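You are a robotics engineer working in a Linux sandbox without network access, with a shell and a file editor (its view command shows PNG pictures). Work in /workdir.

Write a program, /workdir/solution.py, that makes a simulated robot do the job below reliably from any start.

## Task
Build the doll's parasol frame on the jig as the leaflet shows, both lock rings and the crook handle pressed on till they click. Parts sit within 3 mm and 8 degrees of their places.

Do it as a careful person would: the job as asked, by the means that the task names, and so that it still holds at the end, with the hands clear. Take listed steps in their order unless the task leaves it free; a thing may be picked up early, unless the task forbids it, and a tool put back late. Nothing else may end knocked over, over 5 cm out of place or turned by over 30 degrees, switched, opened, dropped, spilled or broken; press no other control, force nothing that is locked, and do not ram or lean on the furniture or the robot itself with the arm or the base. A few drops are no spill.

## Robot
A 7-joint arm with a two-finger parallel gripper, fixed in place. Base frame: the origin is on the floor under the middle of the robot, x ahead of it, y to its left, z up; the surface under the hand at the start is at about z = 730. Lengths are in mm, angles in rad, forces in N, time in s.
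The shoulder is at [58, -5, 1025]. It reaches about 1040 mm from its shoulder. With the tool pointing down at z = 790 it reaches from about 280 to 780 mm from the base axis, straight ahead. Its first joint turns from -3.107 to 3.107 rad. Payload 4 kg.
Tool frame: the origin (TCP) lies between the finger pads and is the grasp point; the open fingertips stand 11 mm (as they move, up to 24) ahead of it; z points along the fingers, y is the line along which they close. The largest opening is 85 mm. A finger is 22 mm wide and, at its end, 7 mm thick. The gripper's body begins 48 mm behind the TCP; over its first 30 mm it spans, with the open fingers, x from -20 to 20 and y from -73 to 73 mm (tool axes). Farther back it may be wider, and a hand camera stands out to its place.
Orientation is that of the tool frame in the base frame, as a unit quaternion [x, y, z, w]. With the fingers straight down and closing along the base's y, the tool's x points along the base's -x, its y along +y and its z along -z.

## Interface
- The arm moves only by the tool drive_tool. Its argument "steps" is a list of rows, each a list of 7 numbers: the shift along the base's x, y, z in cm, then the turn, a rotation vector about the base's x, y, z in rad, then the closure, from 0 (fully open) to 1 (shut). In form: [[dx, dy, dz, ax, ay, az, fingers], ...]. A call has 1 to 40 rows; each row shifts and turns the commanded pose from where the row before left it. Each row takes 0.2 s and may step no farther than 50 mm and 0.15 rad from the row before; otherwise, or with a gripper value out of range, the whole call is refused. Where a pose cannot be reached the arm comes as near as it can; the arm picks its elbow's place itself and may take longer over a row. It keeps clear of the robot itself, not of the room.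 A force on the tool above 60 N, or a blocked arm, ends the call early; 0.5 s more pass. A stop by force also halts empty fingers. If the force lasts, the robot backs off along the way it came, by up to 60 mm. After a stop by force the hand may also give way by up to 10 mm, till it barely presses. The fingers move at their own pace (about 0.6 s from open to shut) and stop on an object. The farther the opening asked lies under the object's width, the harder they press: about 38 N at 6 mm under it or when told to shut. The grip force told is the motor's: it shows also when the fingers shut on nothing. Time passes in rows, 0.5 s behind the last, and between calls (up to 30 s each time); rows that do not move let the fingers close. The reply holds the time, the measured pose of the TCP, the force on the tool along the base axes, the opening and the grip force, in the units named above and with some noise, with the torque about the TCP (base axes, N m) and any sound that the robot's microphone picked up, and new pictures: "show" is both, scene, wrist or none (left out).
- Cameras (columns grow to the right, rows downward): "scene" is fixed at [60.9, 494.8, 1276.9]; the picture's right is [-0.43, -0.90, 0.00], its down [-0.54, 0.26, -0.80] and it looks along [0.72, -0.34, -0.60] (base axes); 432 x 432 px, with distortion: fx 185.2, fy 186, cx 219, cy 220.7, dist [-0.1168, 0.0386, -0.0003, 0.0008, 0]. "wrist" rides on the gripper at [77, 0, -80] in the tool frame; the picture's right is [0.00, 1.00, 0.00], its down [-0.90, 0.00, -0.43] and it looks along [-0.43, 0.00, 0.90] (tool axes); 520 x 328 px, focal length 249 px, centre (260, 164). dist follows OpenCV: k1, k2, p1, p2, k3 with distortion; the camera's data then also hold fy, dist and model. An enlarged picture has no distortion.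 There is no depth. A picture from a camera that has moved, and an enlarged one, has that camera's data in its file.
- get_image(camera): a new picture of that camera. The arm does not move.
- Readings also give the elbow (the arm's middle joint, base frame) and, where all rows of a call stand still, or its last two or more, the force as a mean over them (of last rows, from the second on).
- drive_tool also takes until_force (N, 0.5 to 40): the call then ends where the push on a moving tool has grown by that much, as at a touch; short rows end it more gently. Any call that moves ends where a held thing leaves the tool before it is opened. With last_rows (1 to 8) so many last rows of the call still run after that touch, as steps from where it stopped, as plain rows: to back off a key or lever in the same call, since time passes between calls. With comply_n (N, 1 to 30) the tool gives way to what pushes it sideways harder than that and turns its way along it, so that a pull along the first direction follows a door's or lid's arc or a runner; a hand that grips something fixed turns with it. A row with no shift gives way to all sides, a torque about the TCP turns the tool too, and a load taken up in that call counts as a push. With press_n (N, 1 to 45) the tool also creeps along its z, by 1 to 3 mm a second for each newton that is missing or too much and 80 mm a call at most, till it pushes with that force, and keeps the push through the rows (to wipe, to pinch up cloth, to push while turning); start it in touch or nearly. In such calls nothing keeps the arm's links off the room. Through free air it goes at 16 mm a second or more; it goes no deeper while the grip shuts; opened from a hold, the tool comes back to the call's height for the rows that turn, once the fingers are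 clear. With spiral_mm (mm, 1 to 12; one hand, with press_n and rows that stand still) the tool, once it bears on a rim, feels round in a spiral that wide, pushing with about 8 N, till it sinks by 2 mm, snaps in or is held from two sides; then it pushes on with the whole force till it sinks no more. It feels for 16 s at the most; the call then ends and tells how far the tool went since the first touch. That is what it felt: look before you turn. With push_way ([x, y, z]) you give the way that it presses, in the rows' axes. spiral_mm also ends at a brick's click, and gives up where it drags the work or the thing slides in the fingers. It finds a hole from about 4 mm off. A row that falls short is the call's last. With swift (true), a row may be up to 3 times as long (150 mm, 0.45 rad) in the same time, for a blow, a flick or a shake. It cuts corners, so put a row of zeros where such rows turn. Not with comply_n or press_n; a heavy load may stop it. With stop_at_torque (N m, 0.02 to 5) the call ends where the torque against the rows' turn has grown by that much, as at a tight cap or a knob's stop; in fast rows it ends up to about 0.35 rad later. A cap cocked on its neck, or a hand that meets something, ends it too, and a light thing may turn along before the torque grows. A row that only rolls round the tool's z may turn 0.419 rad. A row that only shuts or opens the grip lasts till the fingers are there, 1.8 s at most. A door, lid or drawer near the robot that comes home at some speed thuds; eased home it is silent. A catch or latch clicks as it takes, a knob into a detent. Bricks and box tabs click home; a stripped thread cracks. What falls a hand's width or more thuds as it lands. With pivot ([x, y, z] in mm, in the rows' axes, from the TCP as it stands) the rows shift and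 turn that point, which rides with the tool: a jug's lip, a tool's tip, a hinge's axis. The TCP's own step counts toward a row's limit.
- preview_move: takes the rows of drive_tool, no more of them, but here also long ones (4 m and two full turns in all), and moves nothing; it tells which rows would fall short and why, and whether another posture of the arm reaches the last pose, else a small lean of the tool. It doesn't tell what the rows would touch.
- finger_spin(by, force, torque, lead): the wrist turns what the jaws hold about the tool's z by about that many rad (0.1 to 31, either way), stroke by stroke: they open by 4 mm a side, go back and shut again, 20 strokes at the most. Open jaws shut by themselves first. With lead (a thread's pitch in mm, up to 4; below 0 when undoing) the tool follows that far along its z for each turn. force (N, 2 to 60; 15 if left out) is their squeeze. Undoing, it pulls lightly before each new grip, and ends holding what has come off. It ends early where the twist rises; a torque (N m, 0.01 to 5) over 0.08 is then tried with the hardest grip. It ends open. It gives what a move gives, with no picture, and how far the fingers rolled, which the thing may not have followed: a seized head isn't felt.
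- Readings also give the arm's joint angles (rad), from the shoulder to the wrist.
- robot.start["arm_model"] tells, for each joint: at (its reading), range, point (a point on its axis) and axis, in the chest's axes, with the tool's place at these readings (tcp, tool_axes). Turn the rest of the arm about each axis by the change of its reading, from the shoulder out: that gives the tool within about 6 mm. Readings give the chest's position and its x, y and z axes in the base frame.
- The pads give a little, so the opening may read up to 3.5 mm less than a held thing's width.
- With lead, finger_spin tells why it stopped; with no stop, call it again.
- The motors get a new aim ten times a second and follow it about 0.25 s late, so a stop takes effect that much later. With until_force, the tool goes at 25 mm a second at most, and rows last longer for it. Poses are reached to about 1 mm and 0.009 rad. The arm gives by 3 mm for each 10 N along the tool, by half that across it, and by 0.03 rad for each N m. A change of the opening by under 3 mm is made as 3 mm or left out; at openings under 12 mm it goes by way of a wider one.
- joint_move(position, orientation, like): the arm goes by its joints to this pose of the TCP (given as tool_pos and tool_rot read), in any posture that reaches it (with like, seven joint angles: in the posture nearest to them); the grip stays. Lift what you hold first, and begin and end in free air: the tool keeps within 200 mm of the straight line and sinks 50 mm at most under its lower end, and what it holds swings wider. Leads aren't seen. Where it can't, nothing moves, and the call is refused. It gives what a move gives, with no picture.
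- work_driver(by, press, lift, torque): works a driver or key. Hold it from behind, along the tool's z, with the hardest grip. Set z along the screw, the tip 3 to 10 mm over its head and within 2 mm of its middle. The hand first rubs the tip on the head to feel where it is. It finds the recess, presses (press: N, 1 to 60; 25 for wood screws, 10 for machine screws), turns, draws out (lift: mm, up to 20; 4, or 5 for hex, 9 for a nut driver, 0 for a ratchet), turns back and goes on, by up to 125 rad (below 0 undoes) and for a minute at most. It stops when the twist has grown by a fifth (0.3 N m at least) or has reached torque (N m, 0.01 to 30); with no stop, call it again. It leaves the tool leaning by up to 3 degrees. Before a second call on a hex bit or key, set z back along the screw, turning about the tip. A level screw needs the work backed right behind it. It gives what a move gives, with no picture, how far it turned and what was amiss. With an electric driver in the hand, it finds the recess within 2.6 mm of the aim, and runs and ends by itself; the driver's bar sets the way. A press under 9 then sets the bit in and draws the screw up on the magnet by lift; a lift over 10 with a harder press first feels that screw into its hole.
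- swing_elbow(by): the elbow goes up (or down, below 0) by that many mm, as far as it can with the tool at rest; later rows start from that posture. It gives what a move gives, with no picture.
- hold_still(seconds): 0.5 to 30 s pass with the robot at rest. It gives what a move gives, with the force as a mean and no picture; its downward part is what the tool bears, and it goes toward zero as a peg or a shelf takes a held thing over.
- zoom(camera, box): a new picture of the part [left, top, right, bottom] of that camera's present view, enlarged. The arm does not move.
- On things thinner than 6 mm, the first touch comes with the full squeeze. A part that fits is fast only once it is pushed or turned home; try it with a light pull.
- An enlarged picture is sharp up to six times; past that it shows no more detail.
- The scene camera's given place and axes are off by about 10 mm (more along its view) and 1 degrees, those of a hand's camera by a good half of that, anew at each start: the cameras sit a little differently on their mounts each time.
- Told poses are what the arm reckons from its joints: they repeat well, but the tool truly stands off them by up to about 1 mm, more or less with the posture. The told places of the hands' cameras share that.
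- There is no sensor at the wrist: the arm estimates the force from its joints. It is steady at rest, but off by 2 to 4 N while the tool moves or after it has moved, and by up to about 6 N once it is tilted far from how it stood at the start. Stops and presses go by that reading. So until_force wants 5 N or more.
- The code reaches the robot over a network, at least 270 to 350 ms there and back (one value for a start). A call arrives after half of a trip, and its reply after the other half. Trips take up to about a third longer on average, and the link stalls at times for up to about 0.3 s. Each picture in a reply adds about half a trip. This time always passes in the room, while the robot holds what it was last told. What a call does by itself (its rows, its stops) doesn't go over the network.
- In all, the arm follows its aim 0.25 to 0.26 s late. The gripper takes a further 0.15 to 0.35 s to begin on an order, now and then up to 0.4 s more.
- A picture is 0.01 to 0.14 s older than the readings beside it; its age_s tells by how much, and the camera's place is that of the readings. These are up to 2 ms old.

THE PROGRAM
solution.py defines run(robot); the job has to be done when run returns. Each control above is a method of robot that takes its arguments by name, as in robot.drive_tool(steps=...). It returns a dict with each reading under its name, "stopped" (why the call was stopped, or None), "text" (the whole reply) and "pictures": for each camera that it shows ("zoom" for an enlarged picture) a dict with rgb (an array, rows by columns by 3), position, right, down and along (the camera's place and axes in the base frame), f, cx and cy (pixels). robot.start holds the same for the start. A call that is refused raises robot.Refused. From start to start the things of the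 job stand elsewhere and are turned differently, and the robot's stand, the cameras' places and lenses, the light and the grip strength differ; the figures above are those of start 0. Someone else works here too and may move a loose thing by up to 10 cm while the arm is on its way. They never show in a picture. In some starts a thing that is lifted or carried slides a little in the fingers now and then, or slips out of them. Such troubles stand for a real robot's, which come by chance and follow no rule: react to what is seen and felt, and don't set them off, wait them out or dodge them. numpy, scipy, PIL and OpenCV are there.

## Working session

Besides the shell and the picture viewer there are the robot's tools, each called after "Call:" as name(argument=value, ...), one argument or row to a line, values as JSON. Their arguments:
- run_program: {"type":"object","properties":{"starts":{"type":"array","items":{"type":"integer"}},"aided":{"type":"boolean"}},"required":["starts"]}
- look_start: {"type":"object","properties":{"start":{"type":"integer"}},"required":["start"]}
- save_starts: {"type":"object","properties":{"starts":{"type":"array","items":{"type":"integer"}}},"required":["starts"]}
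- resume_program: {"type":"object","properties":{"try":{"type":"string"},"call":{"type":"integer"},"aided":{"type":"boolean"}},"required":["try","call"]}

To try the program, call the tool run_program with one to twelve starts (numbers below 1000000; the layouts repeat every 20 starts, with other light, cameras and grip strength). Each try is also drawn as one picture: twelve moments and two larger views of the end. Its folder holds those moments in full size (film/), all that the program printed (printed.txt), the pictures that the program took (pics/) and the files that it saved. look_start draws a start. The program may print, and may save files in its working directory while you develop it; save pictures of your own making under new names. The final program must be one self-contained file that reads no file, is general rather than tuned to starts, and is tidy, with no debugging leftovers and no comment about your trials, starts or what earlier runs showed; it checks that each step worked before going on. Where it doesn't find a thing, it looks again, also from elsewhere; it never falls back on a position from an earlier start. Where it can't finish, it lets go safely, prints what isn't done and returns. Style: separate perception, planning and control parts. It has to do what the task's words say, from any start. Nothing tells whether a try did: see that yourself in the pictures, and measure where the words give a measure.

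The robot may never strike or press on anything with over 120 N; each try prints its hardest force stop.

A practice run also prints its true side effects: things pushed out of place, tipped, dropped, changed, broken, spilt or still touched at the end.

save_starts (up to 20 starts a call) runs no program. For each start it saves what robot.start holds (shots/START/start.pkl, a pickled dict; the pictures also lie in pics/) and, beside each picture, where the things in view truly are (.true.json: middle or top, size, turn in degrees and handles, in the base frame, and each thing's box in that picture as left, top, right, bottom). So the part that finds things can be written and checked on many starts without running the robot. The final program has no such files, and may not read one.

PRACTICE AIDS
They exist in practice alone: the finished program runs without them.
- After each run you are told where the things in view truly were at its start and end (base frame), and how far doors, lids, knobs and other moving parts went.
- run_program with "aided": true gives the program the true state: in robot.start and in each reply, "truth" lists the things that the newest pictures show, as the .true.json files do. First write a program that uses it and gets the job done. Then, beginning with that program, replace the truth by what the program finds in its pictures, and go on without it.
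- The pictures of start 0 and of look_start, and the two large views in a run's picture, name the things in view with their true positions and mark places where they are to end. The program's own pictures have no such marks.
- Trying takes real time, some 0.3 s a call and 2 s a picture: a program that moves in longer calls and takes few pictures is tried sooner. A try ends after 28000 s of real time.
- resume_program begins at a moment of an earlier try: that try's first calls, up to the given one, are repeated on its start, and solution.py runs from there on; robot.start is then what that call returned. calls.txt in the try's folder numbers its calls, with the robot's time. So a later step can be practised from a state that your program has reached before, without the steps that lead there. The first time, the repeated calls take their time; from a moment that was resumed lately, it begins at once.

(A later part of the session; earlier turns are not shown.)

View /workdir/dev/s.png

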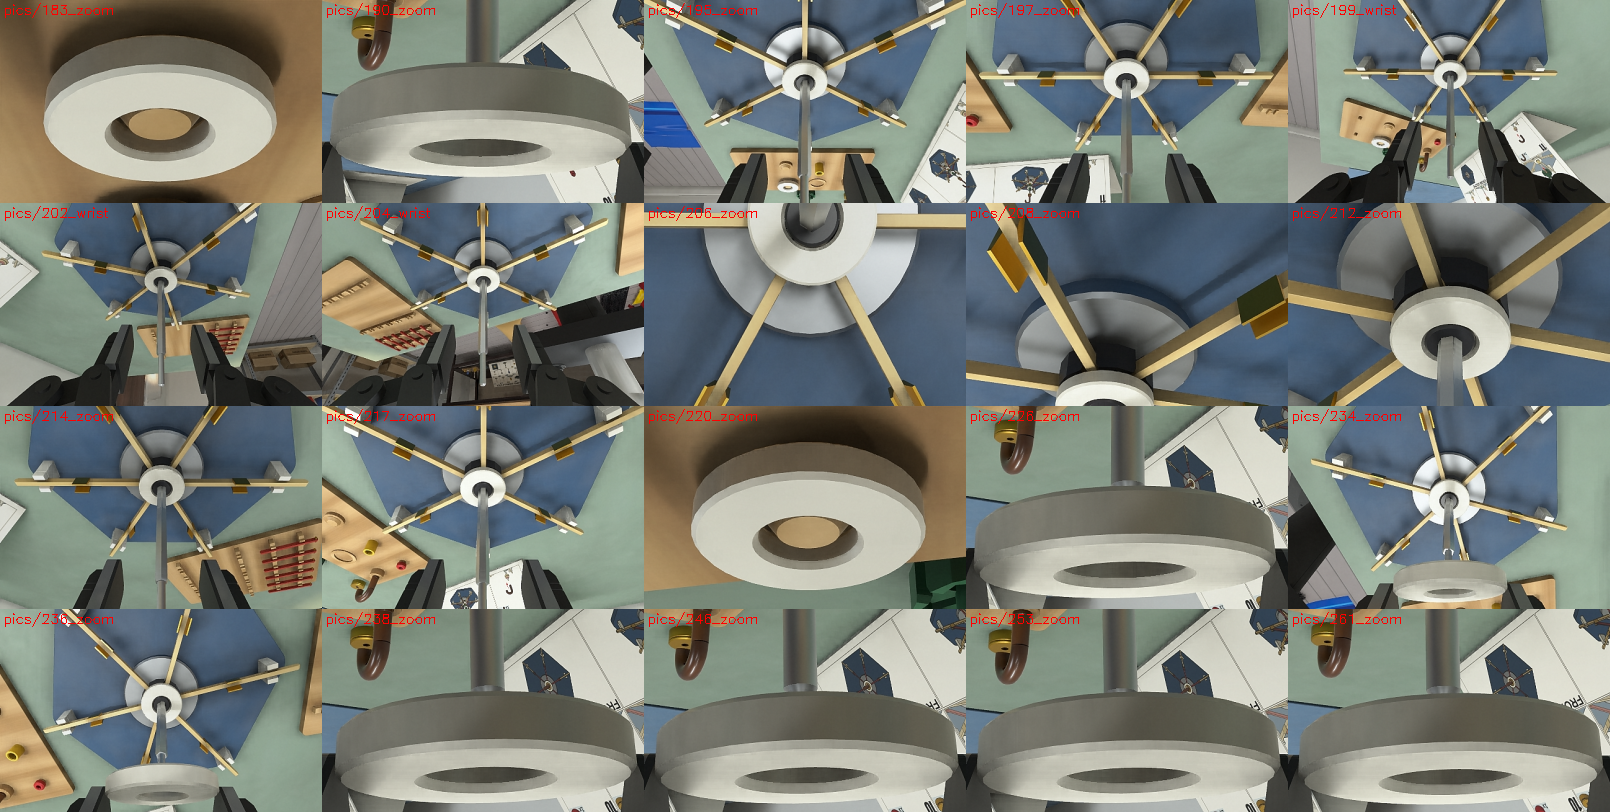

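```bash
cd /workdir && cat src/55_scout.py
```

```text
# ======================================================================================
# Control: looking round
# ======================================================================================

KIT = {NOTCH: 1, RUNNER: 1, CUP: 1, RING: 2, SLEEVE: 1, COLLAR: 1, CROOK: 1, RIB: 6, STRETCHER: 6}
WORKSPACE = (np.array([300.0, 200.0]), 850, 5)


class Scout:
    """Moves the hand's camera about, and keeps what is known of the things."""

    def __init__(self, arm):
        self.arm = arm
        self.fixtures, self.parts = {}, []
        self.chart, self.overviews = None, 0
        self.done, self.last_seen, self.barren = {}, None, []

    @property
    def held(self):
        return next((part for part in self.parts if part.in_hand), None)

    @property
    def jig(self):
        return self.fixtures[JIG]

    def things(self, without=None):
        return [body for body in [*self.fixtures.values(), *self.parts] if body is not without and not body.in_hand]

    def carried(self):
        opening = self.arm.opening if self.held else max(self.arm.opening, self.arm.asked_opening)
        return hand_bodies(opening) + [self.held] * (self.held is not None)

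    def reach(self, work):
        """Goes round all known things to the first of these tool poses, in a posture fit for them all.
        Tells whether there was a way."""
        arm, obstacles, may_swap = self.arm, Obstacles(self.things()), True
        for allowed, rise in ((130, 0), (30, 0), (30, 60)):
            clear = way_out(arm.aim, obstacles, self.carried())
            clear = raised(clear, rise * (clear[2, 3] < TABLE_Z + 300))
            if clear[2, 3] > arm.aim[2, 3] + 1:
                arm.move(clear, 10)
            arm.centre_elbow(allowed)
            route = RoutePlanner(arm.aim, arm.joints, work, obstacles, self.carried(), self.chart).best(may_swap)
            if route and arm.follow(route):
                return True
            may_swap = route is None
        return False

    def travel(self, work):
        if not self.reach(work):
            raise Setback("there is no free route")

    def look(self, points, distance, elevation, side=None, avoid=(), margin=6.0):
        """Goes to see the points from a free viewpoint."""
        points = np.atleast_2d(points)
        middle, obstacles = (points.min(0) + points.max(0)) / 2, Obstacles(self.things())
        for _ in range(3):
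            pose = plan_view(middle, distance, elevation, obstacles, self.arm.joints, self.carried(), side, avoid)
            if pose is None:
                break
            if self.reach([pose]):
                return self.arm.picture(points, margin)
            avoid = [*avoid, bearing(apply(pose, NOMINAL_MOUNT[:3, 3]) - middle)]
        raise Setback("there is no free viewpoint")

    def look_round(self, points, distance, elevations, margin, shunned=()):
        """Views of the points from different sides, and if possible not from the shunned ones."""
        views, middle = [], np.atleast_2d(points).mean(0)
        for elevation in elevations:
            taken = [bearing(view.eye - middle) for view in views]
            views.append(self.look(points, distance, elevation * DEG, avoid=[*taken, *shunned], margin=margin))
        return views

    def overview(self):
        """Charts the table from a fan of high viewpoints, each time from other ones."""
        if not self.held:
            self.arm.ask_opening(MAX_OPENING)
        wider, radius = 12 * (self.overviews % 4), (540, 470, 600)[self.overviews % 3]
        self.overviews += 1
        sides = np.arange(-42 - wider, 110 + wider, 25) * DEG
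        if self.chart is not None and JIG in self.fixtures:
            table = self.chart.places[self.chart.table > 0]
            sides = [side for side in sides if norm(table - 600 * heading(side)[:2]).min() < 60]
        if bearing(self.arm.aim[:3, 3]) > np.mean(sides):
            sides = sides[::-1]
        views = []
        for side in sides:
            place = radius * heading(side) + (TABLE_Z + 420) * UP
            self.travel([shift(*place) @ tool_axes(side + np.pi / 2, -25 * DEG)])
            views.append(self.arm.picture())
        self.arm.lens.balance(views)
        self.chart = Chart(views, *WORKSPACE)

    def survey(self):
        """Finds the fixtures and all parts."""
        for attempt in range(4):
            self.overview()
            matches = [(fixture, *self.chart.find_fixture(fixture)) for fixture in FIXTURES]
            found = {fixture: Body(fixture.shape, pose) for fixture, score, pose in matches if score > FIXTURE_SCORE}
            if len(found) == len(FIXTURES) or (attempt and {JIG, BOARD, RACK} <= set(found)):
                break
        else:
            raise Impasse("the jig, the board or the rack is nowhere to be seen")
        self.fixtures, self.parts = found, []
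        views = self.calibrate()
        for fixture in (BOARD, RACK):
            views.append(self.measure(fixture))
            self.parts += [Part(kind.shape, found[fixture].pose @ place, kind=kind) for kind, place in fixture.holds]
        if LEAFLET in found:
            found[LEAFLET].slack = (12, 20, 0, 0, 0, 0.04)
            fit(self.chart.views, [found[LEAFLET]], reach=10)
        self.jig.pose = nearest_sixth(self.jig.pose, found[BOARD].pose)
        self.chart = Chart(self.chart.views + views, *WORKSPACE)
        self.search(self.chart, 2)
        for _ in range(2):
            self.find_missing()

    def calibrate(self):
        """Finds the jig's exact pose, and how the camera truly sits on the hand."""
        self.jig.slack, lens_slack = (6, 6, 0, 0, 0, 0.04), [6, 6, 10, 0.012, 0.012, 0.012]
        fit(self.chart.views, [self.jig], reach=7, lens_slack=lens_slack, wobble=0.4)
        centre = apply(self.jig.pose, [0, 0, 110])
        views = [self.look(centre, distance, elevation * DEG, bearing(centre) + turned, margin=200)
                 for turned, distance, elevation in ((-2, 200, 52), (-0.9, 290, 62), (0.4, 190, 72), (1.9, 200, 48))]
        fit(views, [self.jig], reach=10, lens_slack=lens_slack, wobble=0.4)
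        if self.jig.score < FIXTURE_SCORE:
            raise Setback("the jig doesn't look as it should")
        return views

    def measure(self, fixture):
        """Finds the exact pose of the board or the rack, and which way round it stands with its load of parts."""
        body = self.fixtures[fixture]
        slab = Body(Shape().prism(fixture.patch, 0, fixture.level), body.pose, (6, 6, 0, 0, 0, 0.04))
        fit(self.chart.views, [slab], self.things(body), 6)
        loaded = Body(Shape().add(fixture.shape, np.eye(4)), slab.pose, (2, 2, 0, 0, 0, 0.01))
        for kind, place in fixture.holds:
            loaded.shape.add(kind.shape, place)
        view = self.look(apply(slab.pose, fixture.patch), 330, 80 * DEG, margin=50)
        best_fit([view], loaded, [slab.pose, slab.pose @ turn_z(np.pi)], self.things(body), 4)
        body.pose = loaded.pose
        return view

    def jig_in(self, chart):
        """The jig's pose as a chart shows it, turned as little as may be from its known one."""
        return nearest_sixth(chart.find_fixture(JIG)[1], self.jig.pose)

    def track_jig(self):
        """Looks at the jig and follows it, with all that is on it, if it has been pushed.
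        Returns views that are lined up with it."""
        views = self.look_round(apply(self.jig.pose, [0, 0, 50]), 250, (68, 68), 150)
        others = [*self.things(self.jig), *filter(None, [self.held])]
        seen = Body(JIG.shape, self.jig.pose, (5, 5, 0, 0, 0, 0.04))
        fit(views, [seen], others, 8, wobble=0.3)
        if seen.score < FIXTURE_SCORE:
            seen.pose = self.jig_in(Chart(views, self.jig.pose[:3, 3], 330, 4))
            fit(views, [seen], others, 8, wobble=0.3)
        if seen.score < FIXTURE_SCORE:
            self.overview()
            seen.pose = self.jig_in(self.chart)
            views = self.look_round(apply(seen.pose, [0, 0, 50]), 280, (68, 68), 150)
            fit(views, [seen], others, 8, wobble=0.3)
        if seen.score < FIXTURE_SCORE:
            raise Setback("the jig isn't to be seen")
        if np.max(np.divide(gap(seen.pose, self.jig.pose), (1.1, 0.008))) > 1:
            motion = seen.pose @ inverse(self.jig.pose)
            for body in (self.jig, *self.done.values()):
                body.pose = motion @ body.pose
        fit(views, [Body(JIG.shape, self.jig.pose)], others, 3, wobble=0.7)
        return views

    def missing(self):
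        known = [part.kind for part in self.parts]
        return [kind for kind, count in KIT.items() for _ in range(count - known.count(kind))]

    def forget(self, part):
        self.last_seen = apply(self.arm.pose @ part.pose if part.in_hand else part.pose, part.kind.middle)
        self.parts.remove(part)
        self.barren = []
        self.done = {step: other for step, other in self.done.items() if other is not part}

    def find_missing(self, near=None):
        """Finds the parts whose places aren't known: first round a given place, then all over the table."""
        if near is not None and self.missing():
            near = np.r_[near[:2], TABLE_Z + 30]
            views = self.look_round(near, 270, (70, 66, 66), 300)
            self.review(views)
            self.search(Chart(views, near, 260, 3), 2, near)
        if self.missing():
            self.overview()
            self.search(self.chart, min(self.overviews, 4), near)

    def search(self, chart, tries, near=None):
        """Looks closely at the places where the chart shows the colours of missing parts:
        first those near a given place, last those that have been looked at in vain."""
        def promise(kind, score, place):
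            letdowns = sum(other is kind and norm((spot - place)[:2]) < 40 for other, spot in self.barren)
            return score * 0.5 ** letdowns / (1 if near is None else 1 + (norm((place - near)[:2]) / 300) ** 2)

        for kind in self.missing():
            known = self.parts + [body for fixture, body in self.fixtures.items() if fixture is LEAFLET]
            clues = [clues_in(view, kind, known, self.chart.table_in(view)) for view in chart.views]
            for _, place in sorted(chart.spots(kind, clues), key=lambda spot: -promise(kind, *spot))[:tries]:
                points = find_bar(kind, chart.views, clues, place) if isinstance(kind, Rod) else place[None]
                if self.identify(kind, points):
                    break
                self.barren.append((kind, place))

    def look_closely(self, kind, points, margin, count, earlier=()):
        """Close views of a part at these points (its middle, or a rod's ends), from other sides than earlier ones."""
        shunned = [bearing(view.eye - points.mean(0)) for view in earlier]
        if isinstance(kind, Rod):
            shunned += [bearing(points[0] - points[1]), bearing(points[1] - points[0])]
            return self.look_round(points, 150 + 0.6 * kind.radius, (60, 60)[:count], margin, shunned)
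        return self.look_round(points, 150 + 1.5 * kind.radius, (70, 60)[-count:], 1.3 * kind.radius + margin, shunned)

    def identify(self, kind, points):
        """Looks closely at these points; if such a part lies there, it is added to the known ones."""
        try:
            views = self.look_closely(kind, points, 22, 2)
            part = locate(kind, views, points.mean(0), self.things())
            if part:
                views += self.look_closely(kind, apply(part.pose, kind.marks), 16, 1, views)
                part = polish(part, views, self.things())
        except Setback:
            return False
        return self.admit(part)

    def admit(self, part):
        """Adds a part that has been seen to the known ones, unless it is one of them."""
        if part is None or any(other.kind is part.kind and apart(part.kind, part.pose, other.pose) < 3
                               for other in self.parts):
            return False
        self.parts.append(replace(part, stray=True))
        return True

    def unsecured(self):
        """The parts that a knock may shift: the loose ones, and the rods that no lock ring holds yet."""
        rings = sum(step.kind is RING for step in self.done)
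        return [part for part in self.parts if part not in self.done.values() or part.kind in (RIB, STRETCHER)[rings:]]

    def shows(self, views, part, pose):
        """Whether the views show the part in this pose. Also gives the pose in which it fits them best."""
        kind = part.kind
        slack = slack_for(kind, (1, 1, 1.5, 0.02, 0.6 / kind.radius, 1.2 / kind.radius))
        seen = Part(part.shape, pose, slack, kind=kind)
        worth = judge(seen, views, self.things(part), 2)
        return worth > kind.agreement and apart(kind, seen.pose, pose) < 3.5, seen.pose

    def review(self, views):
        """Looks closely at the unsecured parts that these views don't show where they are thought to be."""
        for part in self.unsecured():
            points = apply(part.pose, part.kind.paint[0][1])
            good = [view for view in views if view.scale_at(part.middle) > 0.7
                    and np.mean(view.frames(view.project(points)) & ~view.hidden(points, self.things(part))) > 0.6]
            if good and not self.shows(good, part, part.pose)[0]:
                self.recheck(part)

    def examine(self, part, likely):
        """The part as close views show it at or near its pose, if they do.
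        A likely pose is kept unless they speak against it."""
        views = self.look_closely(part.kind, apply(part.pose, part.kind.marks), 16, 2)
        return part if likely and self.shows(views, part, part.pose)[0] else polish(part, views, self.things(part))

    def recheck(self, part):
        """Tells whether close views show a part in its known pose. If not, it is taken for loose or for missing."""
        seen = self.examine(part, part in self.done.values())
        if seen and apart(part.kind, seen.pose, part.pose) < 3.5:
            return True
        self.forget(part)
        self.admit(seen)
        return False
```

```bash
cd /workdir && cat src/30_finding.py
```

```text
# ======================================================================================
# Perception: finding things
# ======================================================================================

LEVEL_STEP = 7.0
COLOUR_WEIGHT = 0.35
FIXTURE_SCORE = 0.45


class Chart:
    """A square of the table as the views show it, redrawn as from straight above in cells."""

    def __init__(self, views, middle, half, cell):
        self.views, self.cell = views, cell
        steps = np.arange(-int(half / cell), int(half / cell)) * cell
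        self.places = np.stack(np.meshgrid(steps, steps), -1) + middle[:2]
        self.masks = [view.uncovered() for view in views]
        self.slopes = functools.cache(self._slopes)

    def mapping(self, view, height, finer=1):
        """The homography from the cells at this height, each split so many times, to the view's pixels."""
        size = self.cell / finer
        x, y = self.places[0, 0] - (self.cell - size) / 2
        cells = [[size, 0, x], [0, size, y], [0, 0, TABLE_Z + height], [0, 0, 1]]
        return view.matrix @ inverse(view.camera)[:3] @ cells

    def warped(self, view, image, height, finer=1):
        size = finer * len(self.places)
        return cv2.warpPerspective(image, self.mapping(view, height, finer), (size, size),
                                   flags=cv2.INTER_LINEAR | cv2.WARP_INVERSE_MAP)

    def blurred(self, view, image, share):
        """The view's image, blurred over this share of a cell."""
        scale = view.focal / (view.eye[2] - TABLE_Z)
        return cv2.GaussianBlur(image, (0, 0), max(share * self.cell * scale, 0.3))

    def mean(self, masked_images, heights, quorum):
        """For the cells at each height, the mean of the views' images; it fades where under a quorum shows them."""
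        total = 0
        for view, (image, mask) in zip(self.views, masked_images):
            both = self.blurred(view, np.dstack([image * mask, mask]), 0.35)
            total = total + np.array([self.warped(view, both, height) for height in heights])
        return total[..., 0] / np.maximum(total[..., 1], quorum)

    def colours(self, colour, height):
        images = [view.likeness(colour) for view in self.views]
        return self.mean(zip(images, self.masks), [height], 0.5)[0]

    def _slopes(self, level):
        """For eight directions, how well an edge across that direction shows in each cell at this level."""
        total = 0
        for view, mask in zip(self.views, self.masks):
            tone = self.warped(view, self.blurred(view, view.tone, 0.3), level * LEVEL_STEP, 2)
            shown = cv2.erode(self.warped(view, mask, level * LEVEL_STEP), np.ones((5, 5)))
            dx, dy = cv2.Scharr(tone, -1, 1, 0) / 32, cv2.Scharr(tone, -1, 0, 1) / 32
            xx, yy, xy = (dx * dx).sum(2), (dy * dy).sum(2), (dx * dy).sum(2)
            strength, angle = (xx + yy) / (xx + yy + 0.25 ** 2), 0.5 * np.arctan2(2 * xy, xx - yy)
            fine = [strength * np.cos(angle - k * np.pi / 8) ** 8 for k in range(8)]
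            maps = np.array([cv2.resize(each, shown.shape, interpolation=cv2.INTER_AREA) for each in fine], np.float32)
            total = total + (maps - maps.mean(0)) * shown / len(self.views)
        return total

    def footprint(self, points, grown=0.0):
        """The cells that the convex outline of these points covers."""
        mask = np.zeros(self.places.shape[:2], np.uint8)
        outline = cv2.convexHull(np.round(16 * (points[:, :2] - self.places[0, 0]) / self.cell).astype(np.int32))
        cv2.fillConvexPoly(mask, outline, 1, shift=4)
        if grown:
            cv2.polylines(mask, [outline], True, 1, 2 * round(grown / self.cell), shift=4)
        return mask

    def find_fixture(self, fixture):
        """The score and the pose with which the fixture's patch best covers its colour, with table top around it."""
        colours = self.colours(fixture.colour, fixture.level) - self.colours(TABLE_TOP, fixture.level)
        stencil, matches = Chart([], np.zeros(2), norm(fixture.patch).max() + 40, self.cell), []
        for yaw in np.arange(0, 2 * np.pi / fixture.turns, 2.5 * DEG):
            patch, whole = apply(turn_z(yaw), fixture.patch), apply(turn_z(yaw), fixture.shape.corners)
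            inside = stencil.footprint(patch)
            around = stencil.footprint(patch, 20) & ~inside & ~stencil.footprint(whole)
            kernel = inside / inside.sum() - around / around.sum()
            score = cv2.filter2D(colours, -1, kernel, borderType=cv2.BORDER_CONSTANT)
            matches.append((score.max() / 2, level_pose([*self.places.reshape(-1, 2)[score.argmax()], TABLE_Z], yaw)))
        return max(matches, key=lambda match: match[0])

    def table(self):
        """The cells of the table top, with all that stands on it."""
        bare = cv2.morphologyEx((self.colours(TABLE_TOP, 0) > 0.6).astype(np.uint8), cv2.MORPH_OPEN, np.ones((3, 3)))
        _, labels, stats, _ = cv2.connectedComponentsWithStats(bare)
        large = np.flatnonzero(stats[1:, cv2.CC_STAT_AREA] * self.cell ** 2 > 100 ** 2) + 1
        return cv2.erode(self.footprint(self.places[np.isin(labels, large)]) if len(large) else bare, np.ones((3, 3)))

    def read(self, values, points):
        """Values that are given for the cells, at these points."""
        return map_coordinates(values, ((points[:, :2] - self.places[0, 0]) / self.cell).T[::-1], order=1)

    def inland(self, points):
        """How far these points are from the table's edge."""
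        return self.read(self._edge_distances, points) * self.cell

    def _edge_distances(self):
        return cv2.distanceTransform(self.table, cv2.DIST_L2, 5)

    def table_in(self, view):
        """The view's pixels that look onto the table."""
        return cv2.warpPerspective(self.table.astype(np.float32), self.mapping(view, 0), tuple(view.size))

    def spots(self, kind, clues):
        """The likeliest places of a part, with their scores, by the clues in each view."""
        heights = np.arange(4, 100 if isinstance(kind, Rod) else STICK_TOP + 20, LEVEL_STEP)
        size = min(kind.radius / 2, 12) / self.cell
        blobs = np.array([cv2.GaussianBlur(layer, (0, 0), size) - cv2.GaussianBlur(layer, (0, 0), 3 * size)
                          for layer in self.mean(clues, heights, 1.8)]) * (1 - heights[:, None, None] / 700)
        spots = []
        while len(spots) < 8 and blobs.max() > 0.015:
            level, row, column = np.unravel_index(blobs.argmax(), blobs.shape)
            place = np.r_[self.places[row, column], TABLE_Z + heights[level]]
            spots.append((blobs.max(), place))
            for layer, height in zip(blobs, heights):
                for view in self.views:
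                    along = place + (view.eye - place) * (height - heights[level]) / (view.eye[2] - place[2])
                    cell = np.round((along[:2] - self.places[0, 0]) / self.cell).astype(int)
                    cv2.circle(layer, tuple(cell.tolist()), round((kind.radius + 15) / self.cell), 0, -1)
        return spots

    def scan(self, shape, pose, yaws, count):
        """For each yaw, the score and pose of the best match of a shape that lies as in the pose, anywhere."""
        points, angles = edges_from_above(shape, pose, count)
        levels = np.round((points[:, 2] - TABLE_Z) / LEVEL_STEP).astype(int)
        reach = int(norm(points[:, :2]).max() / self.cell) + 2
        size = len(self.places) - 2 * reach
        matches = []
        for yaw in yaws:
            cells = np.round(apply(turn_z(yaw), points)[:, :2] / self.cell).astype(int) + reach
            ways = np.round((angles + yaw) * 8 / np.pi).astype(int) % 8
            total = np.zeros((size, size), np.float32)
            for (x, y), way, level in zip(cells, ways, levels):
                total += self.slopes(level)[way, y:y + size, x:x + size]
            y, x = np.unravel_index(total.argmax(), total.shape)
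            matches.append((total[y, x] / len(points), shift(*self.places[y + reach, x + reach]) @ turn_z(yaw) @ pose))
        return matches


def edges_from_above(shape, pose, count):
    """So many points on the edges that show from above, and the bearings of the edges' normals."""
    eye = apply(inverse(pose), pose[:3, 3] + 1e4 * UP)
    edges = shape.outline(eye)
    along = np.diff(apply(pose, edges), axis=1)[:, 0]
    ends = np.cumsum(norm(along[:, :2]) * (np.abs(along[:, 2]) < 2 * norm(along[:, :2])))
    marks = (np.arange(6 * count) + 0.5) * ends[-1] / (6 * count)
    which = np.searchsorted(ends, marks)
    back = (ends[which] - marks) / norm(along[which, :2])
    points = edges[which, 1] - back[:, None] * np.diff(edges[which], axis=1)[:, 0]
    keep = np.flatnonzero(~shape.hides(points, eye, -0.02))
    keep = keep[np.linspace(0, len(keep) - 1, count).astype(int)]
    return apply(pose, points[keep]), bearing(along[which[keep]].T) + np.pi / 2


def clues_in(view, kind, known, within=1):
    """How much each pixel hints at a missing part, and the mask of the pixels that can tell: those of known things
    with its colour can't. Its brass, or any odd colour, counts only off all known things. Thin seams don't count,
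    nor do patches that are too broad for a rod."""
    oddness = np.maximum(1 - sum(map(view.likeness, (TABLE_TOP, WOOD, BLUE))), 0)
    slight = sum(view.likeness(colour) for colour, _, _ in kind.paint[1:]) + 0.15 * oddness
    hints = np.minimum(view.likeness(kind.colour) + slight * view.uncovered(known), 1.15)
    if isinstance(kind, Rod):
        window = 2 * round(18 * view.focal / (view.eye[2] - TABLE_Z)) + 1
        hints = np.maximum(hints - cv2.medianBlur(np.uint8(200 * hints), window) / np.float32(200), 0)
    alike = [body for body in known
             if not isinstance(body, Part) or any(colour == kind.colour for colour, _, _ in body.kind.paint)]
    return cv2.morphologyEx(hints, cv2.MORPH_OPEN, np.ones((2, 2))), view.uncovered(alike) * within


def colour_match(kind, pose, views, others=()):
    """How well the views show the part's colours where it would be, from 0 to 1; hidden points count as a half."""
    match = 0.0
    for colour, points, weight in kind.paint:
        points, values = apply(pose, points), [0.5]
        for view in views:
            pixels = view.project(points)
            shown = view.frames(pixels)
            if others:
                shown[shown] = ~view.hidden(points[shown], others)
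            values += list(view.likeness(colour)[tuple(np.round(pixels[shown]).astype(int).T[::-1])])
        match += weight * np.mean(values)
    return match


def judge(part, views, others, reach):
    """Fits the part to the views, and tells how well its edges and its colours agree with them."""
    others = [other for other in others if other is not part]
    fit(views, [part], others, reach * views[0].scale_at(part.middle))
    return part.score + COLOUR_WEIGHT * colour_match(part.kind, part.pose, views, others)


def find_bar(kind, views, clues, place):
    """The two ends of the straight line near the place along which the views best show the rod's colours."""
    chart, rise = Chart(views, place, kind.tip + 15, 2.0), 2.5
    heights = np.arange(max(place[2] - TABLE_Z - 60, 1), place[2] - TABLE_Z + 60, rise)
    volume = chart.mean(clues, heights, 1.8)
    origin, scale = np.r_[chart.places[0, 0], TABLE_Z + heights[0]], np.array([chart.cell, chart.cell, rise])
    points = origin + scale * np.argwhere(volume >= 0.7 * volume.max())[:, ::-1]
    random, length = np.random.default_rng(0), 2 * kind.radius
    first, second = points[random.integers(len(points), size=(2, 6000))]
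    ends = first[:, None] + unit(second - first)[:, None] * length * ([[0], [1]] - random.random((len(first), 1, 1)))
    for scatter in (3, 2, 1.2, 0.6, 0):
        middles, along = ends.mean(1, keepdims=True), unit(np.diff(ends, axis=1))
        samples = middles + along * length * np.linspace(-0.5, 0.5, 40)[:, None]
        scores = map_coordinates(volume, ((samples - origin) / scale).T[::-1], order=1).mean(0)
        remoteness = np.maximum(norm(middles[:, 0] - place) - length / 2, 0)
        scores *= (norm(along[:, 0]) > 0.5) * np.exp(-(remoteness / 30) ** 2)
        best = samples[np.argsort(-scores)[:30]][:, [0, -1]]
        ends = np.repeat(best, 30, 0) + scatter * random.normal(size=(900, 2, 3))
    return best[0]


def poses_on_bar(kind, ends):
    """The ways in which a rod may lie between two ends: either way round, and rolled by any angle."""
    rolls = np.arange(0, 360 if kind.flip_height is None else 180, 22.5) * DEG
    bars = [level_pose(ends.mean(0), bearing(along)) @ turn_y(-np.arcsin(along[2]))
            for along in (unit(ends[1] - ends[0]), unit(ends[0] - ends[1]))]
    return [bar @ turn_x(roll) @ shift(-kind.middle[0]) for bar in bars for roll in rolls]


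def poses_near(kind, views, place):
    """Scores and poses in which the part's edges match the views: on the table or at about the place's height."""
    cell = 1.0 + kind.radius / 60
    chart = Chart(views, place, 1.7 * kind.radius + 24, cell)
    yaws = np.arange(0, 2 * np.pi, min(15 * DEG, 2 * cell / kind.radius) if kind.turns == 1 else 15 * DEG)
    matches = []
    for lie in kind.lies:
        support = place[2] - TABLE_Z - apply(lie, kind.middle)[2]
        levels = {max(round(support / LEVEL_STEP) + step, 0) for step in (-2, 0, 2)}
        for level in levels | {0} if support < 30 else levels:
            matches += chart.scan(kind.shape, raised(lie, TABLE_Z + level * LEVEL_STEP), yaws, 70)
    return sorted(matches, key=lambda match: -match[0])[:300]


def burial(part, others):
    """How deep most of the part would lie inside other things."""
    points = apply(part.pose, part.kind.paint[0][1])
    return -np.median(np.min([other.shape.clearance(apply(inverse(other.pose), points), 0) for other in others], 0))


def best_trial(kind, poses, views, others):
    """The part fitted from the best of these poses, and how well it agrees with the views."""
    slack = slack_for(kind, (3, 2, 2, 0.25, 0.03, 0.03) if isinstance(kind, Rod) else (4, 4, 4, 0.12, 0.12, 0.12))
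    results = []
    for pose in poses:
        trial = Part(kind.shape, pose, slack, kind=kind)
        worth = judge(trial, views, others, 2.5)
        sunk = max(TABLE_Z - apply(trial.pose, kind.shape.corners)[:, 2].min(), 0)
        trial.pose = raised(trial.pose, sunk)
        results.append((trial, worth - 0.02 * sunk ** 2 - 0.1 * burial(trial, others)))
    return max(results, key=lambda result: result[1] + 0.01 * result[0].evidence)


def mistakable(kind):
    """Sets of moves, in the part's frame, to poses that may be mistaken for the true one."""
    def about_middle(vector):
        return shift(*kind.middle) @ turn(vector) @ shift(*-kind.middle)

    if isinstance(kind, Rod):
        slides = [shift(x) for x in np.arange(-24, 25, 4)]
        rolls = [turn_x(roll * DEG) for roll in range(0, 360 if kind.flip_height is None else 180, 30)]
        return slides + [about_middle(np.pi * UP) @ slide for slide in slides], rolls, slides[5:8]
    tilts = [about_middle(angle * DEG * axis) for angle in (-14, 14) for axis in np.eye(3)[:2 + (kind.turns > 0)]]
    flips = [about_middle([np.pi, 0, 0])] * (kind.flip_height is None)
    return [np.eye(4), *flips, *tilts], [np.eye(4), *tilts]


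def polish(part, views, others):
    """The part in the pose near its present one that agrees best with the views; None if they don't show it."""
    for moves in mistakable(part.kind):
        part, worth = best_trial(part.kind, [part.pose @ move for move in moves], views, others)
    return part if worth > part.kind.agreement else None


def locate(kind, views, place, others):
    """The part as the close views show it near this place, lying in any way; None if they don't show it."""
    if isinstance(kind, Rod):
        clues = [clues_in(view, kind, [other for other in others if isinstance(other, Part)]) for view in views]
        matches = [(0.0, pose) for pose in poses_on_bar(kind, find_bar(kind, views, clues, place))]
    else:
        matches = poses_near(kind, views, place)
    poses = []
    for _, pose in sorted(matches, key=lambda match: -match[0] - COLOUR_WEIGHT * colour_match(kind, match[1], views)):
        if len(poses) < 10 and all(isinstance(kind, Rod) or apart(kind, pose, other) > 5 for other in poses):
            poses.append(pose)
    part, worth = best_trial(kind, poses, views, others)
    return part if worth > 0.7 * kind.agreement else None


def follow_up(part, view, others):
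    """Fits a part that may have slid a little on what it lies on. Tells whether the view shows it."""
    slack = sliding_slack(part, part.pose[2, :3], 2, 0.07)
    slides = (0, 5, -5, 10, -10) if isinstance(part.kind, Rod) else (0,)
    trials = [Part(part.shape, part.pose @ shift(slide), slack, kind=part.kind) for slide in slides]
    worths = [judge(trial, [view], [other for other in others if other is not part], 3) for trial in trials]
    best = np.argmax(worths - 0.004 * np.abs(slides))
    part.pose = trials[best].pose
    return worths[best] > part.kind.agreement


def follow_in_hand(part, view, others, width):
    """The pose to which a held part has slid or turned between the pads:
    its known pose, unless another one shows clearly better."""
    scale, across = view.scale_at(view.tool[:3, 3]), part.pose[1, :3]
    spin = slack_for(part.kind, (0, 0, 0, 0, 0, 0 if isinstance(part.kind, Rod) else 0.1))
    part.slack = sliding_slack(part, across, 0.5, 0, 0.3) + spin
    loose, pads = sliding_slack(part, across, 4, 0.15) + spin, shift(z=fingertip(width) - 4)

    def slid(moves):
        return [shift(x, 0, z) @ pads @ turn_y(angle) @ inverse(pads) @ part.pose for x, z, angle in moves]

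    near = slid([(0, 0, 0), (4, 0, 0), (-4, 0, 0), (0, 5, 0), (0, -4, 0)]), loose
    if part.kind is STRETCHER:  # The camera looks at its thin side, where only a slide along it shows well.
        near = [part.pose @ shift(x) for x in (0, 4, -4, 8, -8)], part.slack + (1.5, 0, 0, 0, 0, 0)
    far = slid(itertools.product((-8, 0, 8), (0, 5, 10), (-0.35, -0.17, 0, 0.17, 0.35))), loose
    firm, moved = (Body(part.shape, part.pose, part.slack, in_hand=True) for _ in range(2))
    for poses, slack in (near, far):
        if moved.score < 0.45:
            moved.slack = slack
            best_fit([view], moved, poses, others, 2.5 * scale)
    fit([view], [firm], others, 0.8 * scale)
    doubt = 0.035 + 0.012 * min(apart(part.kind, moved.pose, part.pose), 12)
    return moved.pose if moved.score > firm.score + doubt else part.pose


def slack_for(kind, slack):
    """Round parts show no turn about their axis."""
    return np.array(slack, float) * [1, 1, 1, 1, 1, kind.turns > 0]


def sliding_slack(part, normal, slide, spin, firm=0.5):
    """The slack of a part that can slide on a plane and turn on it; the plane's normal is in the part's frame."""
    rocking = min(0.012, 0.4 / part.kind.radius)
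    return slack_for(part.kind, np.r_[slide + (firm - slide) * normal ** 2, rocking + spin * np.abs(normal)])


def apart(kind, first, second):
    """How far a part's points must move to get from one pose to the other, or to a twin of it."""
    sizes = np.ptp(kind.shape.corners, axis=0) / 2
    marks = kind.middle + np.vstack([np.diag(sizes), -np.diag(sizes)])
    if not kind.turns:
        marks = kind.middle + kind.radius * np.array([UP, -UP])
    return min(norm(apply(first, marks) - apply(second @ twin, marks)).max() for twin in kind.twins)
```

```bash
cd /workdir && cat dev/devlib.py; sed -n 1,135p src/20_fitting.py; cat runs/046_start213/pics/212_zoom.json; cat src/50_arm.py
```

```text
import sys,glob,pickle,json,os,time
sys.path.insert(0,'/workdir/dev')
from sheet import sheet
for _f in sorted(glob.glob('/workdir/src/*.py')):
    exec(compile(open(_f).read(),_f,'exec'),globals())
np.set_printoptions(precision=2,suppress=True,linewidth=170)
def overlay(v,bodies,others=(),scale=1,spacing=4,gamma=0.75,crop=None):
    im=(255*(v.rgb[...,::-1]/255.)**gamma).astype(np.uint8)
    im=cv2.resize(im,None,fx=scale,fy=scale,interpolation=cv2.INTER_CUBIC); allpx=[]
    for b in bodies:
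        pts,px,n=v.edge_samples(b,[*bodies,*others],spacing)
        if not len(pts): continue
        allpx.append(px)
        w,s=v.steps(px,n,3); ok=(s*np.exp(-0.5*w**2)).max(1)>0.3
        for p,o in zip(px,ok):
            q=np.round((p+0.5)*scale-0.5).astype(int)
            im[max(q[1],0):q[1]+1+(scale>1),max(q[0],0):q[0]+1+(scale>1)]=(0,255,0) if o else (255,0,255)
    if crop and allpx:
        c=(np.vstack(allpx).min(0)+np.vstack(allpx).max(0))/2*scale; h=np.array(crop)//2
        c=np.clip(c,h,np.maximum(np.array(im.shape[1::-1])-h,h)).astype(int); im=im[c[1]-h[1]:c[1]+h[1],c[0]-h[0]:c[0]+h[0]]
    return im
SH={f.name:f.shape for f in FIXTURES}
KI={k.name.replace(' ',''):k for k in (NOTCH,RUNNER,RING,SLEEVE,CUP,COLLAR,CROOK,RIB,STRETCHER)}
def raw_pic(run,n):
    d=pickle.load(open(glob.glob('/workdir/runs/%s/v%03d.pkl'%(run,n))[0],'rb')); d['rgb']=cv2.imdecode(d['png'],1); return d
_TONE={}
def lens_of(run,d):
    L=Lens()
    if 'lens' in d: L.pose,L.told_places=d['lens'][0],[d['lens'][1]]
    else: L.pose,L.told_places=inverse(NOMINAL_MOUNT)@d['mount'],[np.zeros(6)]
    if True:
        if run not in _TONE:
            L.balance([View(raw_pic(run,k),L,85) for k in range(1,8) if glob.glob('/workdir/runs/%s/v%03d.pkl'%(run,k))]); _TONE[run]=L.table_places,L.table_tones
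        L.table_places,L.table_tones=_TONE[run]
    return L
def load_pic(run,n,lens=None):
    """view and the world as believed when it was taken"""
    d=raw_pic(run,n); v=View(d,lens or lens_of(run,d),d['width']); v.raw=d
    W=[Body(SH[a],p) if a in SH else Part(KI[a].shape,p,in_hand=h,kind=KI[a]) for a,p,h,pl in d['state']]
    return v,W
def D6(a,b): return twist_between(a,b)*[1,1,1,57.3,57.3,57.3]


# ======================================================================================
# Perception: pictures and the fitting of shapes to them
# ======================================================================================

NOMINAL_MOUNT = shift(77, 0, -80) @ turn_y(-25.45 * DEG) @ turn_z(np.pi / 2)
TABLE_CAST = 0.11
PIXEL_MIDDLE = 0.5
FINGER_MARGIN = 1.0
SAMPLES_PER_VIEW = 60
CHANCE_SCORE = 0.25


class Lens:
    """The hand's camera: its told place on the tool, how it truly stands off that, and the table's tones in it."""

    def __init__(self):
        self.told_places = []
        self.pose = np.eye(4)
        self.table_places = self.table_tones = None

    @property
    def told(self):
        return nudged(NOMINAL_MOUNT, np.median(self.told_places, 0))

    def note(self, tool, picture):
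        self.told_places.append(twist_between(tool @ NOMINAL_MOUNT, told_camera(picture)))

    def balance(self, views):
        """Takes the green table top in these views as the measure of all colours."""
        places = np.reshape([view.on_table(pixel_grid(view.size, 40)) for view in views], (-1, 3))
        tones = np.reshape([cv2.resize(view.logs, (40, 40), interpolation=cv2.INTER_AREA) for view in views], (-1, 3))
        brightness, red, blue = tones.T
        warmth, pinkness = red - blue, red + blue + 2 * TABLE_CAST
        green = (brightness > 4) & (tones[:, 1:].max(1) < 0.02) & (np.abs(pinkness) < 0.14)
        if not green.any():
            raise Setback("the table isn't to be seen")
        green = np.all([np.abs(values - np.median(values[green])) < most
                        for values, most in ((brightness, 0.6), (warmth, 0.18), (pinkness, 0.08))], 0)
        self.table_places, self.table_tones = places[green], tones[green]

    def tones_at(self, places):
        """The table top's tones round these places; the light's strength and cast differ from place to place."""
        weights = (cdist(places, self.table_places, "sqeuclidean") + 150 ** 2) ** -3
        return weights @ self.table_tones / weights.sum(1, keepdims=True)


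def pixel_grid(size, count):
    """The middles of a picture's tiles, so many each way."""
    return np.dstack(np.meshgrid(*((np.arange(count) + 0.5) * length / count - PIXEL_MIDDLE for length in size)))


def told_camera(picture):
    pose = shift(*picture["position"])
    pose[:3, :3] = Rotation.from_matrix(np.c_[picture["right"], picture["down"], picture["along"]]).as_matrix()
    return pose


class View:
    """A picture of the hand's camera, without distortion."""

    def __init__(self, picture, lens, opening):
        self.focal, self.centre = picture["f"], np.array([picture["cx"], picture["cy"]], float)
        self.matrix = np.vstack([np.c_[self.focal * np.eye(2), self.centre - PIXEL_MIDDLE], UP])
        self.rgb = np.ascontiguousarray(picture["rgb"])
        if picture.get("dist") is not None and np.any(picture["dist"]):
            bent = self.matrix @ np.diag([1, picture.get("fy", self.focal) / self.focal, 1])
            self.rgb = cv2.undistort(self.rgb, bent, np.asarray(picture["dist"], float), None, self.matrix)
        self.size = np.array(self.rgb.shape[1::-1])
        self.lens, self.tool = lens, told_camera(picture) @ inverse(lens.told)
        self.mount = lens.told
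        self.fingers = [Body(shape(round(opening)), np.eye(4), in_hand=True) for shape in (pads_shape, links_shape)]
        self.tone = cv2.GaussianBlur(np.sqrt(self.rgb.astype(np.float32) + 6), (0, 0), 0.8)
        self.noise = 0.02 + float(np.median(norm(np.diff(self.tone[::4], axis=1))))
        self._likeness = {}

    @property
    def camera(self):
        return self.tool @ self.mount @ self.lens.pose

    @property
    def eye(self):
        return self.camera[:3, 3]

    @property
    def logs(self):
        """Logarithms of each pixel's brightness, and of its red and its blue over its green."""
        red, green, blue = np.log(cv2.GaussianBlur(self.rgb.astype(np.float32), (0, 0), 0.6) + 4).transpose(2, 0, 1)
        return np.dstack([(red + green + blue) / 3, red - green, blue - green])

    def tint(self):
        """Each pixel's brightness against the table top, and its hue and chroma with the light's cast taken out."""
        tones = self.lens.tones_at(self.on_table(pixel_grid(self.size, 12)).reshape(-1, 3)).reshape(12, 12, 3)
        brightness, red, blue = (self.logs - cv2.resize(tones.astype(np.float32), tuple(self.size))).transpose(2, 0, 1)
        redness, yellowness = red - TABLE_CAST, TABLE_CAST - blue
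        return brightness, np.arctan2(redness, yellowness), np.hypot(redness, yellowness)

    def likeness(self, colour):
        """How well each pixel has the colour, from 0 to 1.
        Where the red is burnt out, warm colours look yellower and paler."""
        if colour not in self._likeness:
            (brightness, hue, chroma), (shades, hues, chromas) = self.tint, colour
            burnt = self.rgb[..., 0] > 248
            offs = (np.maximum(shades[0] - brightness, brightness - shades[1]) / 0.15,
                    (np.abs(wrap(hue - np.mean(hues) * DEG + 0.25 * burnt)) - np.ptp(hues) * DEG / 2 - 0.25 * burnt)
                    * chroma / (0.008 + 0.015 * chroma),
                    np.maximum(chromas[0] - chroma * (1 + 0.5 * burnt), chroma - chromas[1]) / (0.02 + 0.05 * chroma))
            self._likeness[colour] = np.exp(-0.5 * sum(np.maximum(off, 0) ** 2 for off in offs)).astype(np.float32)
        return self._likeness[colour]

    def uncovered(self, bodies=()):
        """The pixels that look well down, past the fingers and the given bodies."""
        mask = (cv2.resize(self.rays(pixel_grid(self.size, 24))[..., 2], tuple(self.size)) < -0.3).astype(np.uint8)
        for body in [*bodies, *self.fingers]:
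            pose = self.pose_of(body)
            for _, corners in body.shape.solids:
                corners = apply(pose, corners)
                corners = corners[apply(inverse(self.camera), corners)[:, 2] > 5]
                if len(corners):
                    outline = cv2.convexHull(np.round(np.clip(self.project(corners), -4000, 4000)).astype(np.int32))
                    cv2.fillConvexPoly(mask, outline, 0)
                    cv2.polylines(mask, [outline], True, 0, 1 + round(2.5 * min(self.scale_at(corners[0]), 6)))
        return mask.astype(np.float32)

    def pose_of(self, body):
        return self.tool @ body.pose if body.in_hand else body.pose

    def project(self, points):
        local = apply(inverse(self.camera), points)
        return self.centre + self.focal * local[..., :2] / np.maximum(local[..., 2:], 1.0) - PIXEL_MIDDLE

    def rays(self, pixels):
        flat = (np.asarray(pixels, float) + PIXEL_MIDDLE - self.centre) / self.focal
{"position": [510.0, 10.8, 930.9], "right": [-0.9653, 0.2612, 0.0026], "down": [0.1465, 0.5332, 0.8332], "along": [0.2162, 0.8046, -0.553], "f": 793.2, "cx": 256.8, "cy": 347.1, "age_s": 0.045}

# ======================================================================================
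# Control: the arm, its gripper and its camera
# ======================================================================================

class Setback(Exception):
    """A step did not go as planned; it may be tried again."""


class Impasse(Exception):
    """The job can't go on."""


class Arm:
    """Keeps the latest readings, the commanded pose (aim), and whether a push fit has been heard to click home."""

    def __init__(self, robot):
        self.robot = robot
        self.lens = Lens()
        self.asked_opening, self.gripping = MAX_OPENING, False
        self.clicked = False
        self._note(robot.start)
        self.aim = self.pose
        self.lens.note(self.pose, robot.start["pictures"]["wrist"])

    def _note(self, reply):
        self.reply = reply
        self.pose = shift(*reply["tool_pos"])
        self.pose[:3, :3] = Rotation.from_quat(reply["tool_rot"]).as_matrix()
        self.joints = np.array(reply["joint angles"], float)
        self.opening = float(reply["width"])
        self.heard = re.findall(r"\w+", " ".join(re.findall(r"^heard:(.*)", reply.get("text", ""), re.MULTILINE)))
        for sound in self.heard:
            self.clicked = sound in ("snap", "click") or (self.clicked and sound != "pop")
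        self.slipped = "left the tool" in (reply.get("stopped") or "")

    def _call(self, control, **arguments):
        try:
            self._note(control(**arguments))
        except self.robot.Refused as refusal:
            raise Setback(f"the robot refused a move: {refusal}") from None

    def drive(self, path, **options):
        """Drives a row to each pose of the path. Returns why it stopped short, if it did."""
        closure = float(1 - self.asked_opening / MAX_OPENING)
        for first in range(0, len(path), 40):
            rows, last = [], self.aim
            for pose in path[first:first + 40]:
                turning = rotation_vector(pose[:3, :3] @ last[:3, :3].T)
                rows.append([*map(float, (pose[:3, 3] - last[:3, 3]) / 10), *map(float, turning), closure])
                last = pose
            self._call(self.robot.drive_tool, steps=rows, **options)
            if self.reply["stopped"] or "out of reach" in self.reply["text"]:
                self.aim = self.pose
                return self.reply["stopped"] or "out of reach"
            self.aim = last
        return None

    def move(self, goal, row_shift=ROW_SHIFT):
        """Goes straight to a pose through free air."""
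        stopped = self.drive(stretch(self.aim, goal, row_shift))
        if stopped:
            raise Setback(f"the arm stopped on its way: {stopped}")

    def follow(self, route):
        """Goes along a route. Tells whether it got through; it doesn't if the robot refuses the change of posture."""
        stopped = self.drive(route.first)
        if route.swap and not stopped:
            pose, like = route.swap
            place, quaternion = pose[:3, 3].tolist(), Rotation.from_matrix(pose[:3, :3]).as_quat().tolist()
            try:
                self._note(self.robot.joint_move(position=place, orientation=quaternion, like=like.tolist()))
            except self.robot.Refused:
                return False
            stopped = self.reply["stopped"]
            self.aim = self.pose if stopped else pose
            stopped = stopped or self.drive(route.last)
        if stopped:
            raise Setback(f"the arm stopped on its way: {stopped}")
        return True

    def centre_elbow(self, allowed):
        """Swings the elbow up if it stands farther out to a side than allowed."""
        if elbow_offset(*forward(self.joints[None])[::2])[0] > allowed:
            self._call(self.robot.swing_elbow, by=300)

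    def ask_opening(self, opening):
        """Has the fingers go to this opening during the next rows."""
        self.asked_opening, self.gripping = min(opening, MAX_OPENING), False

    def set_opening(self, opening):
        self.ask_opening(opening)
        self.drive([self.aim])

    def squeeze(self, width):
        """Grips a thing of this width with full force, yet so that the fingers won't shut far should it slip out."""
        self.set_opening(max(width - 9, 0))
        self.gripping = True

    def picture(self, points=None, margin=6.0):
        """A picture from the hand's camera, enlarged to show these points with a margin (mm) round them."""
        box = None if points is None else self._box(np.atleast_2d(points), margin)
        reply = self.robot.get_image(camera="wrist") if box is None else self.robot.zoom(camera="wrist", box=box)
        picture = reply["pictures"]["wrist" if box is None else "zoom"]
        self.lens.note(self.pose, picture)
        view = View(picture, self.lens, self.opening)
        drift = twist_between(self.aim, view.tool)
        if norm(drift[:3]) < 3:
            self.aim = nudged(self.aim, 0.5 * drift)
        return view

    def _box(self, points, margin):
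        whole = self.robot.start["pictures"]["wrist"]
        size = np.array(whole["rgb"].shape[1::-1], float)
        local = apply(inverse(self.aim @ self.lens.told @ self.lens.pose), points)
        depth = np.maximum(local[:, 2:], 30)
        pixels = [whole["cx"], whole["cy"]] + whole["f"] * local[:, :2] / depth
        low = np.clip((pixels - margin * whole["f"] / depth).min(0), 0, size)
        high = np.clip((pixels + margin * whole["f"] / depth).max(0), 0, size)
        share = max(((high - low) / size).max() / 1.1, 1 / 6.6)
        if share > 0.85:
            return None
        corner = np.clip((low + high - share * size) / 2, 0, (1 - share) * size)
        return [int(value) for value in (*corner, *(corner + share * size))]
```

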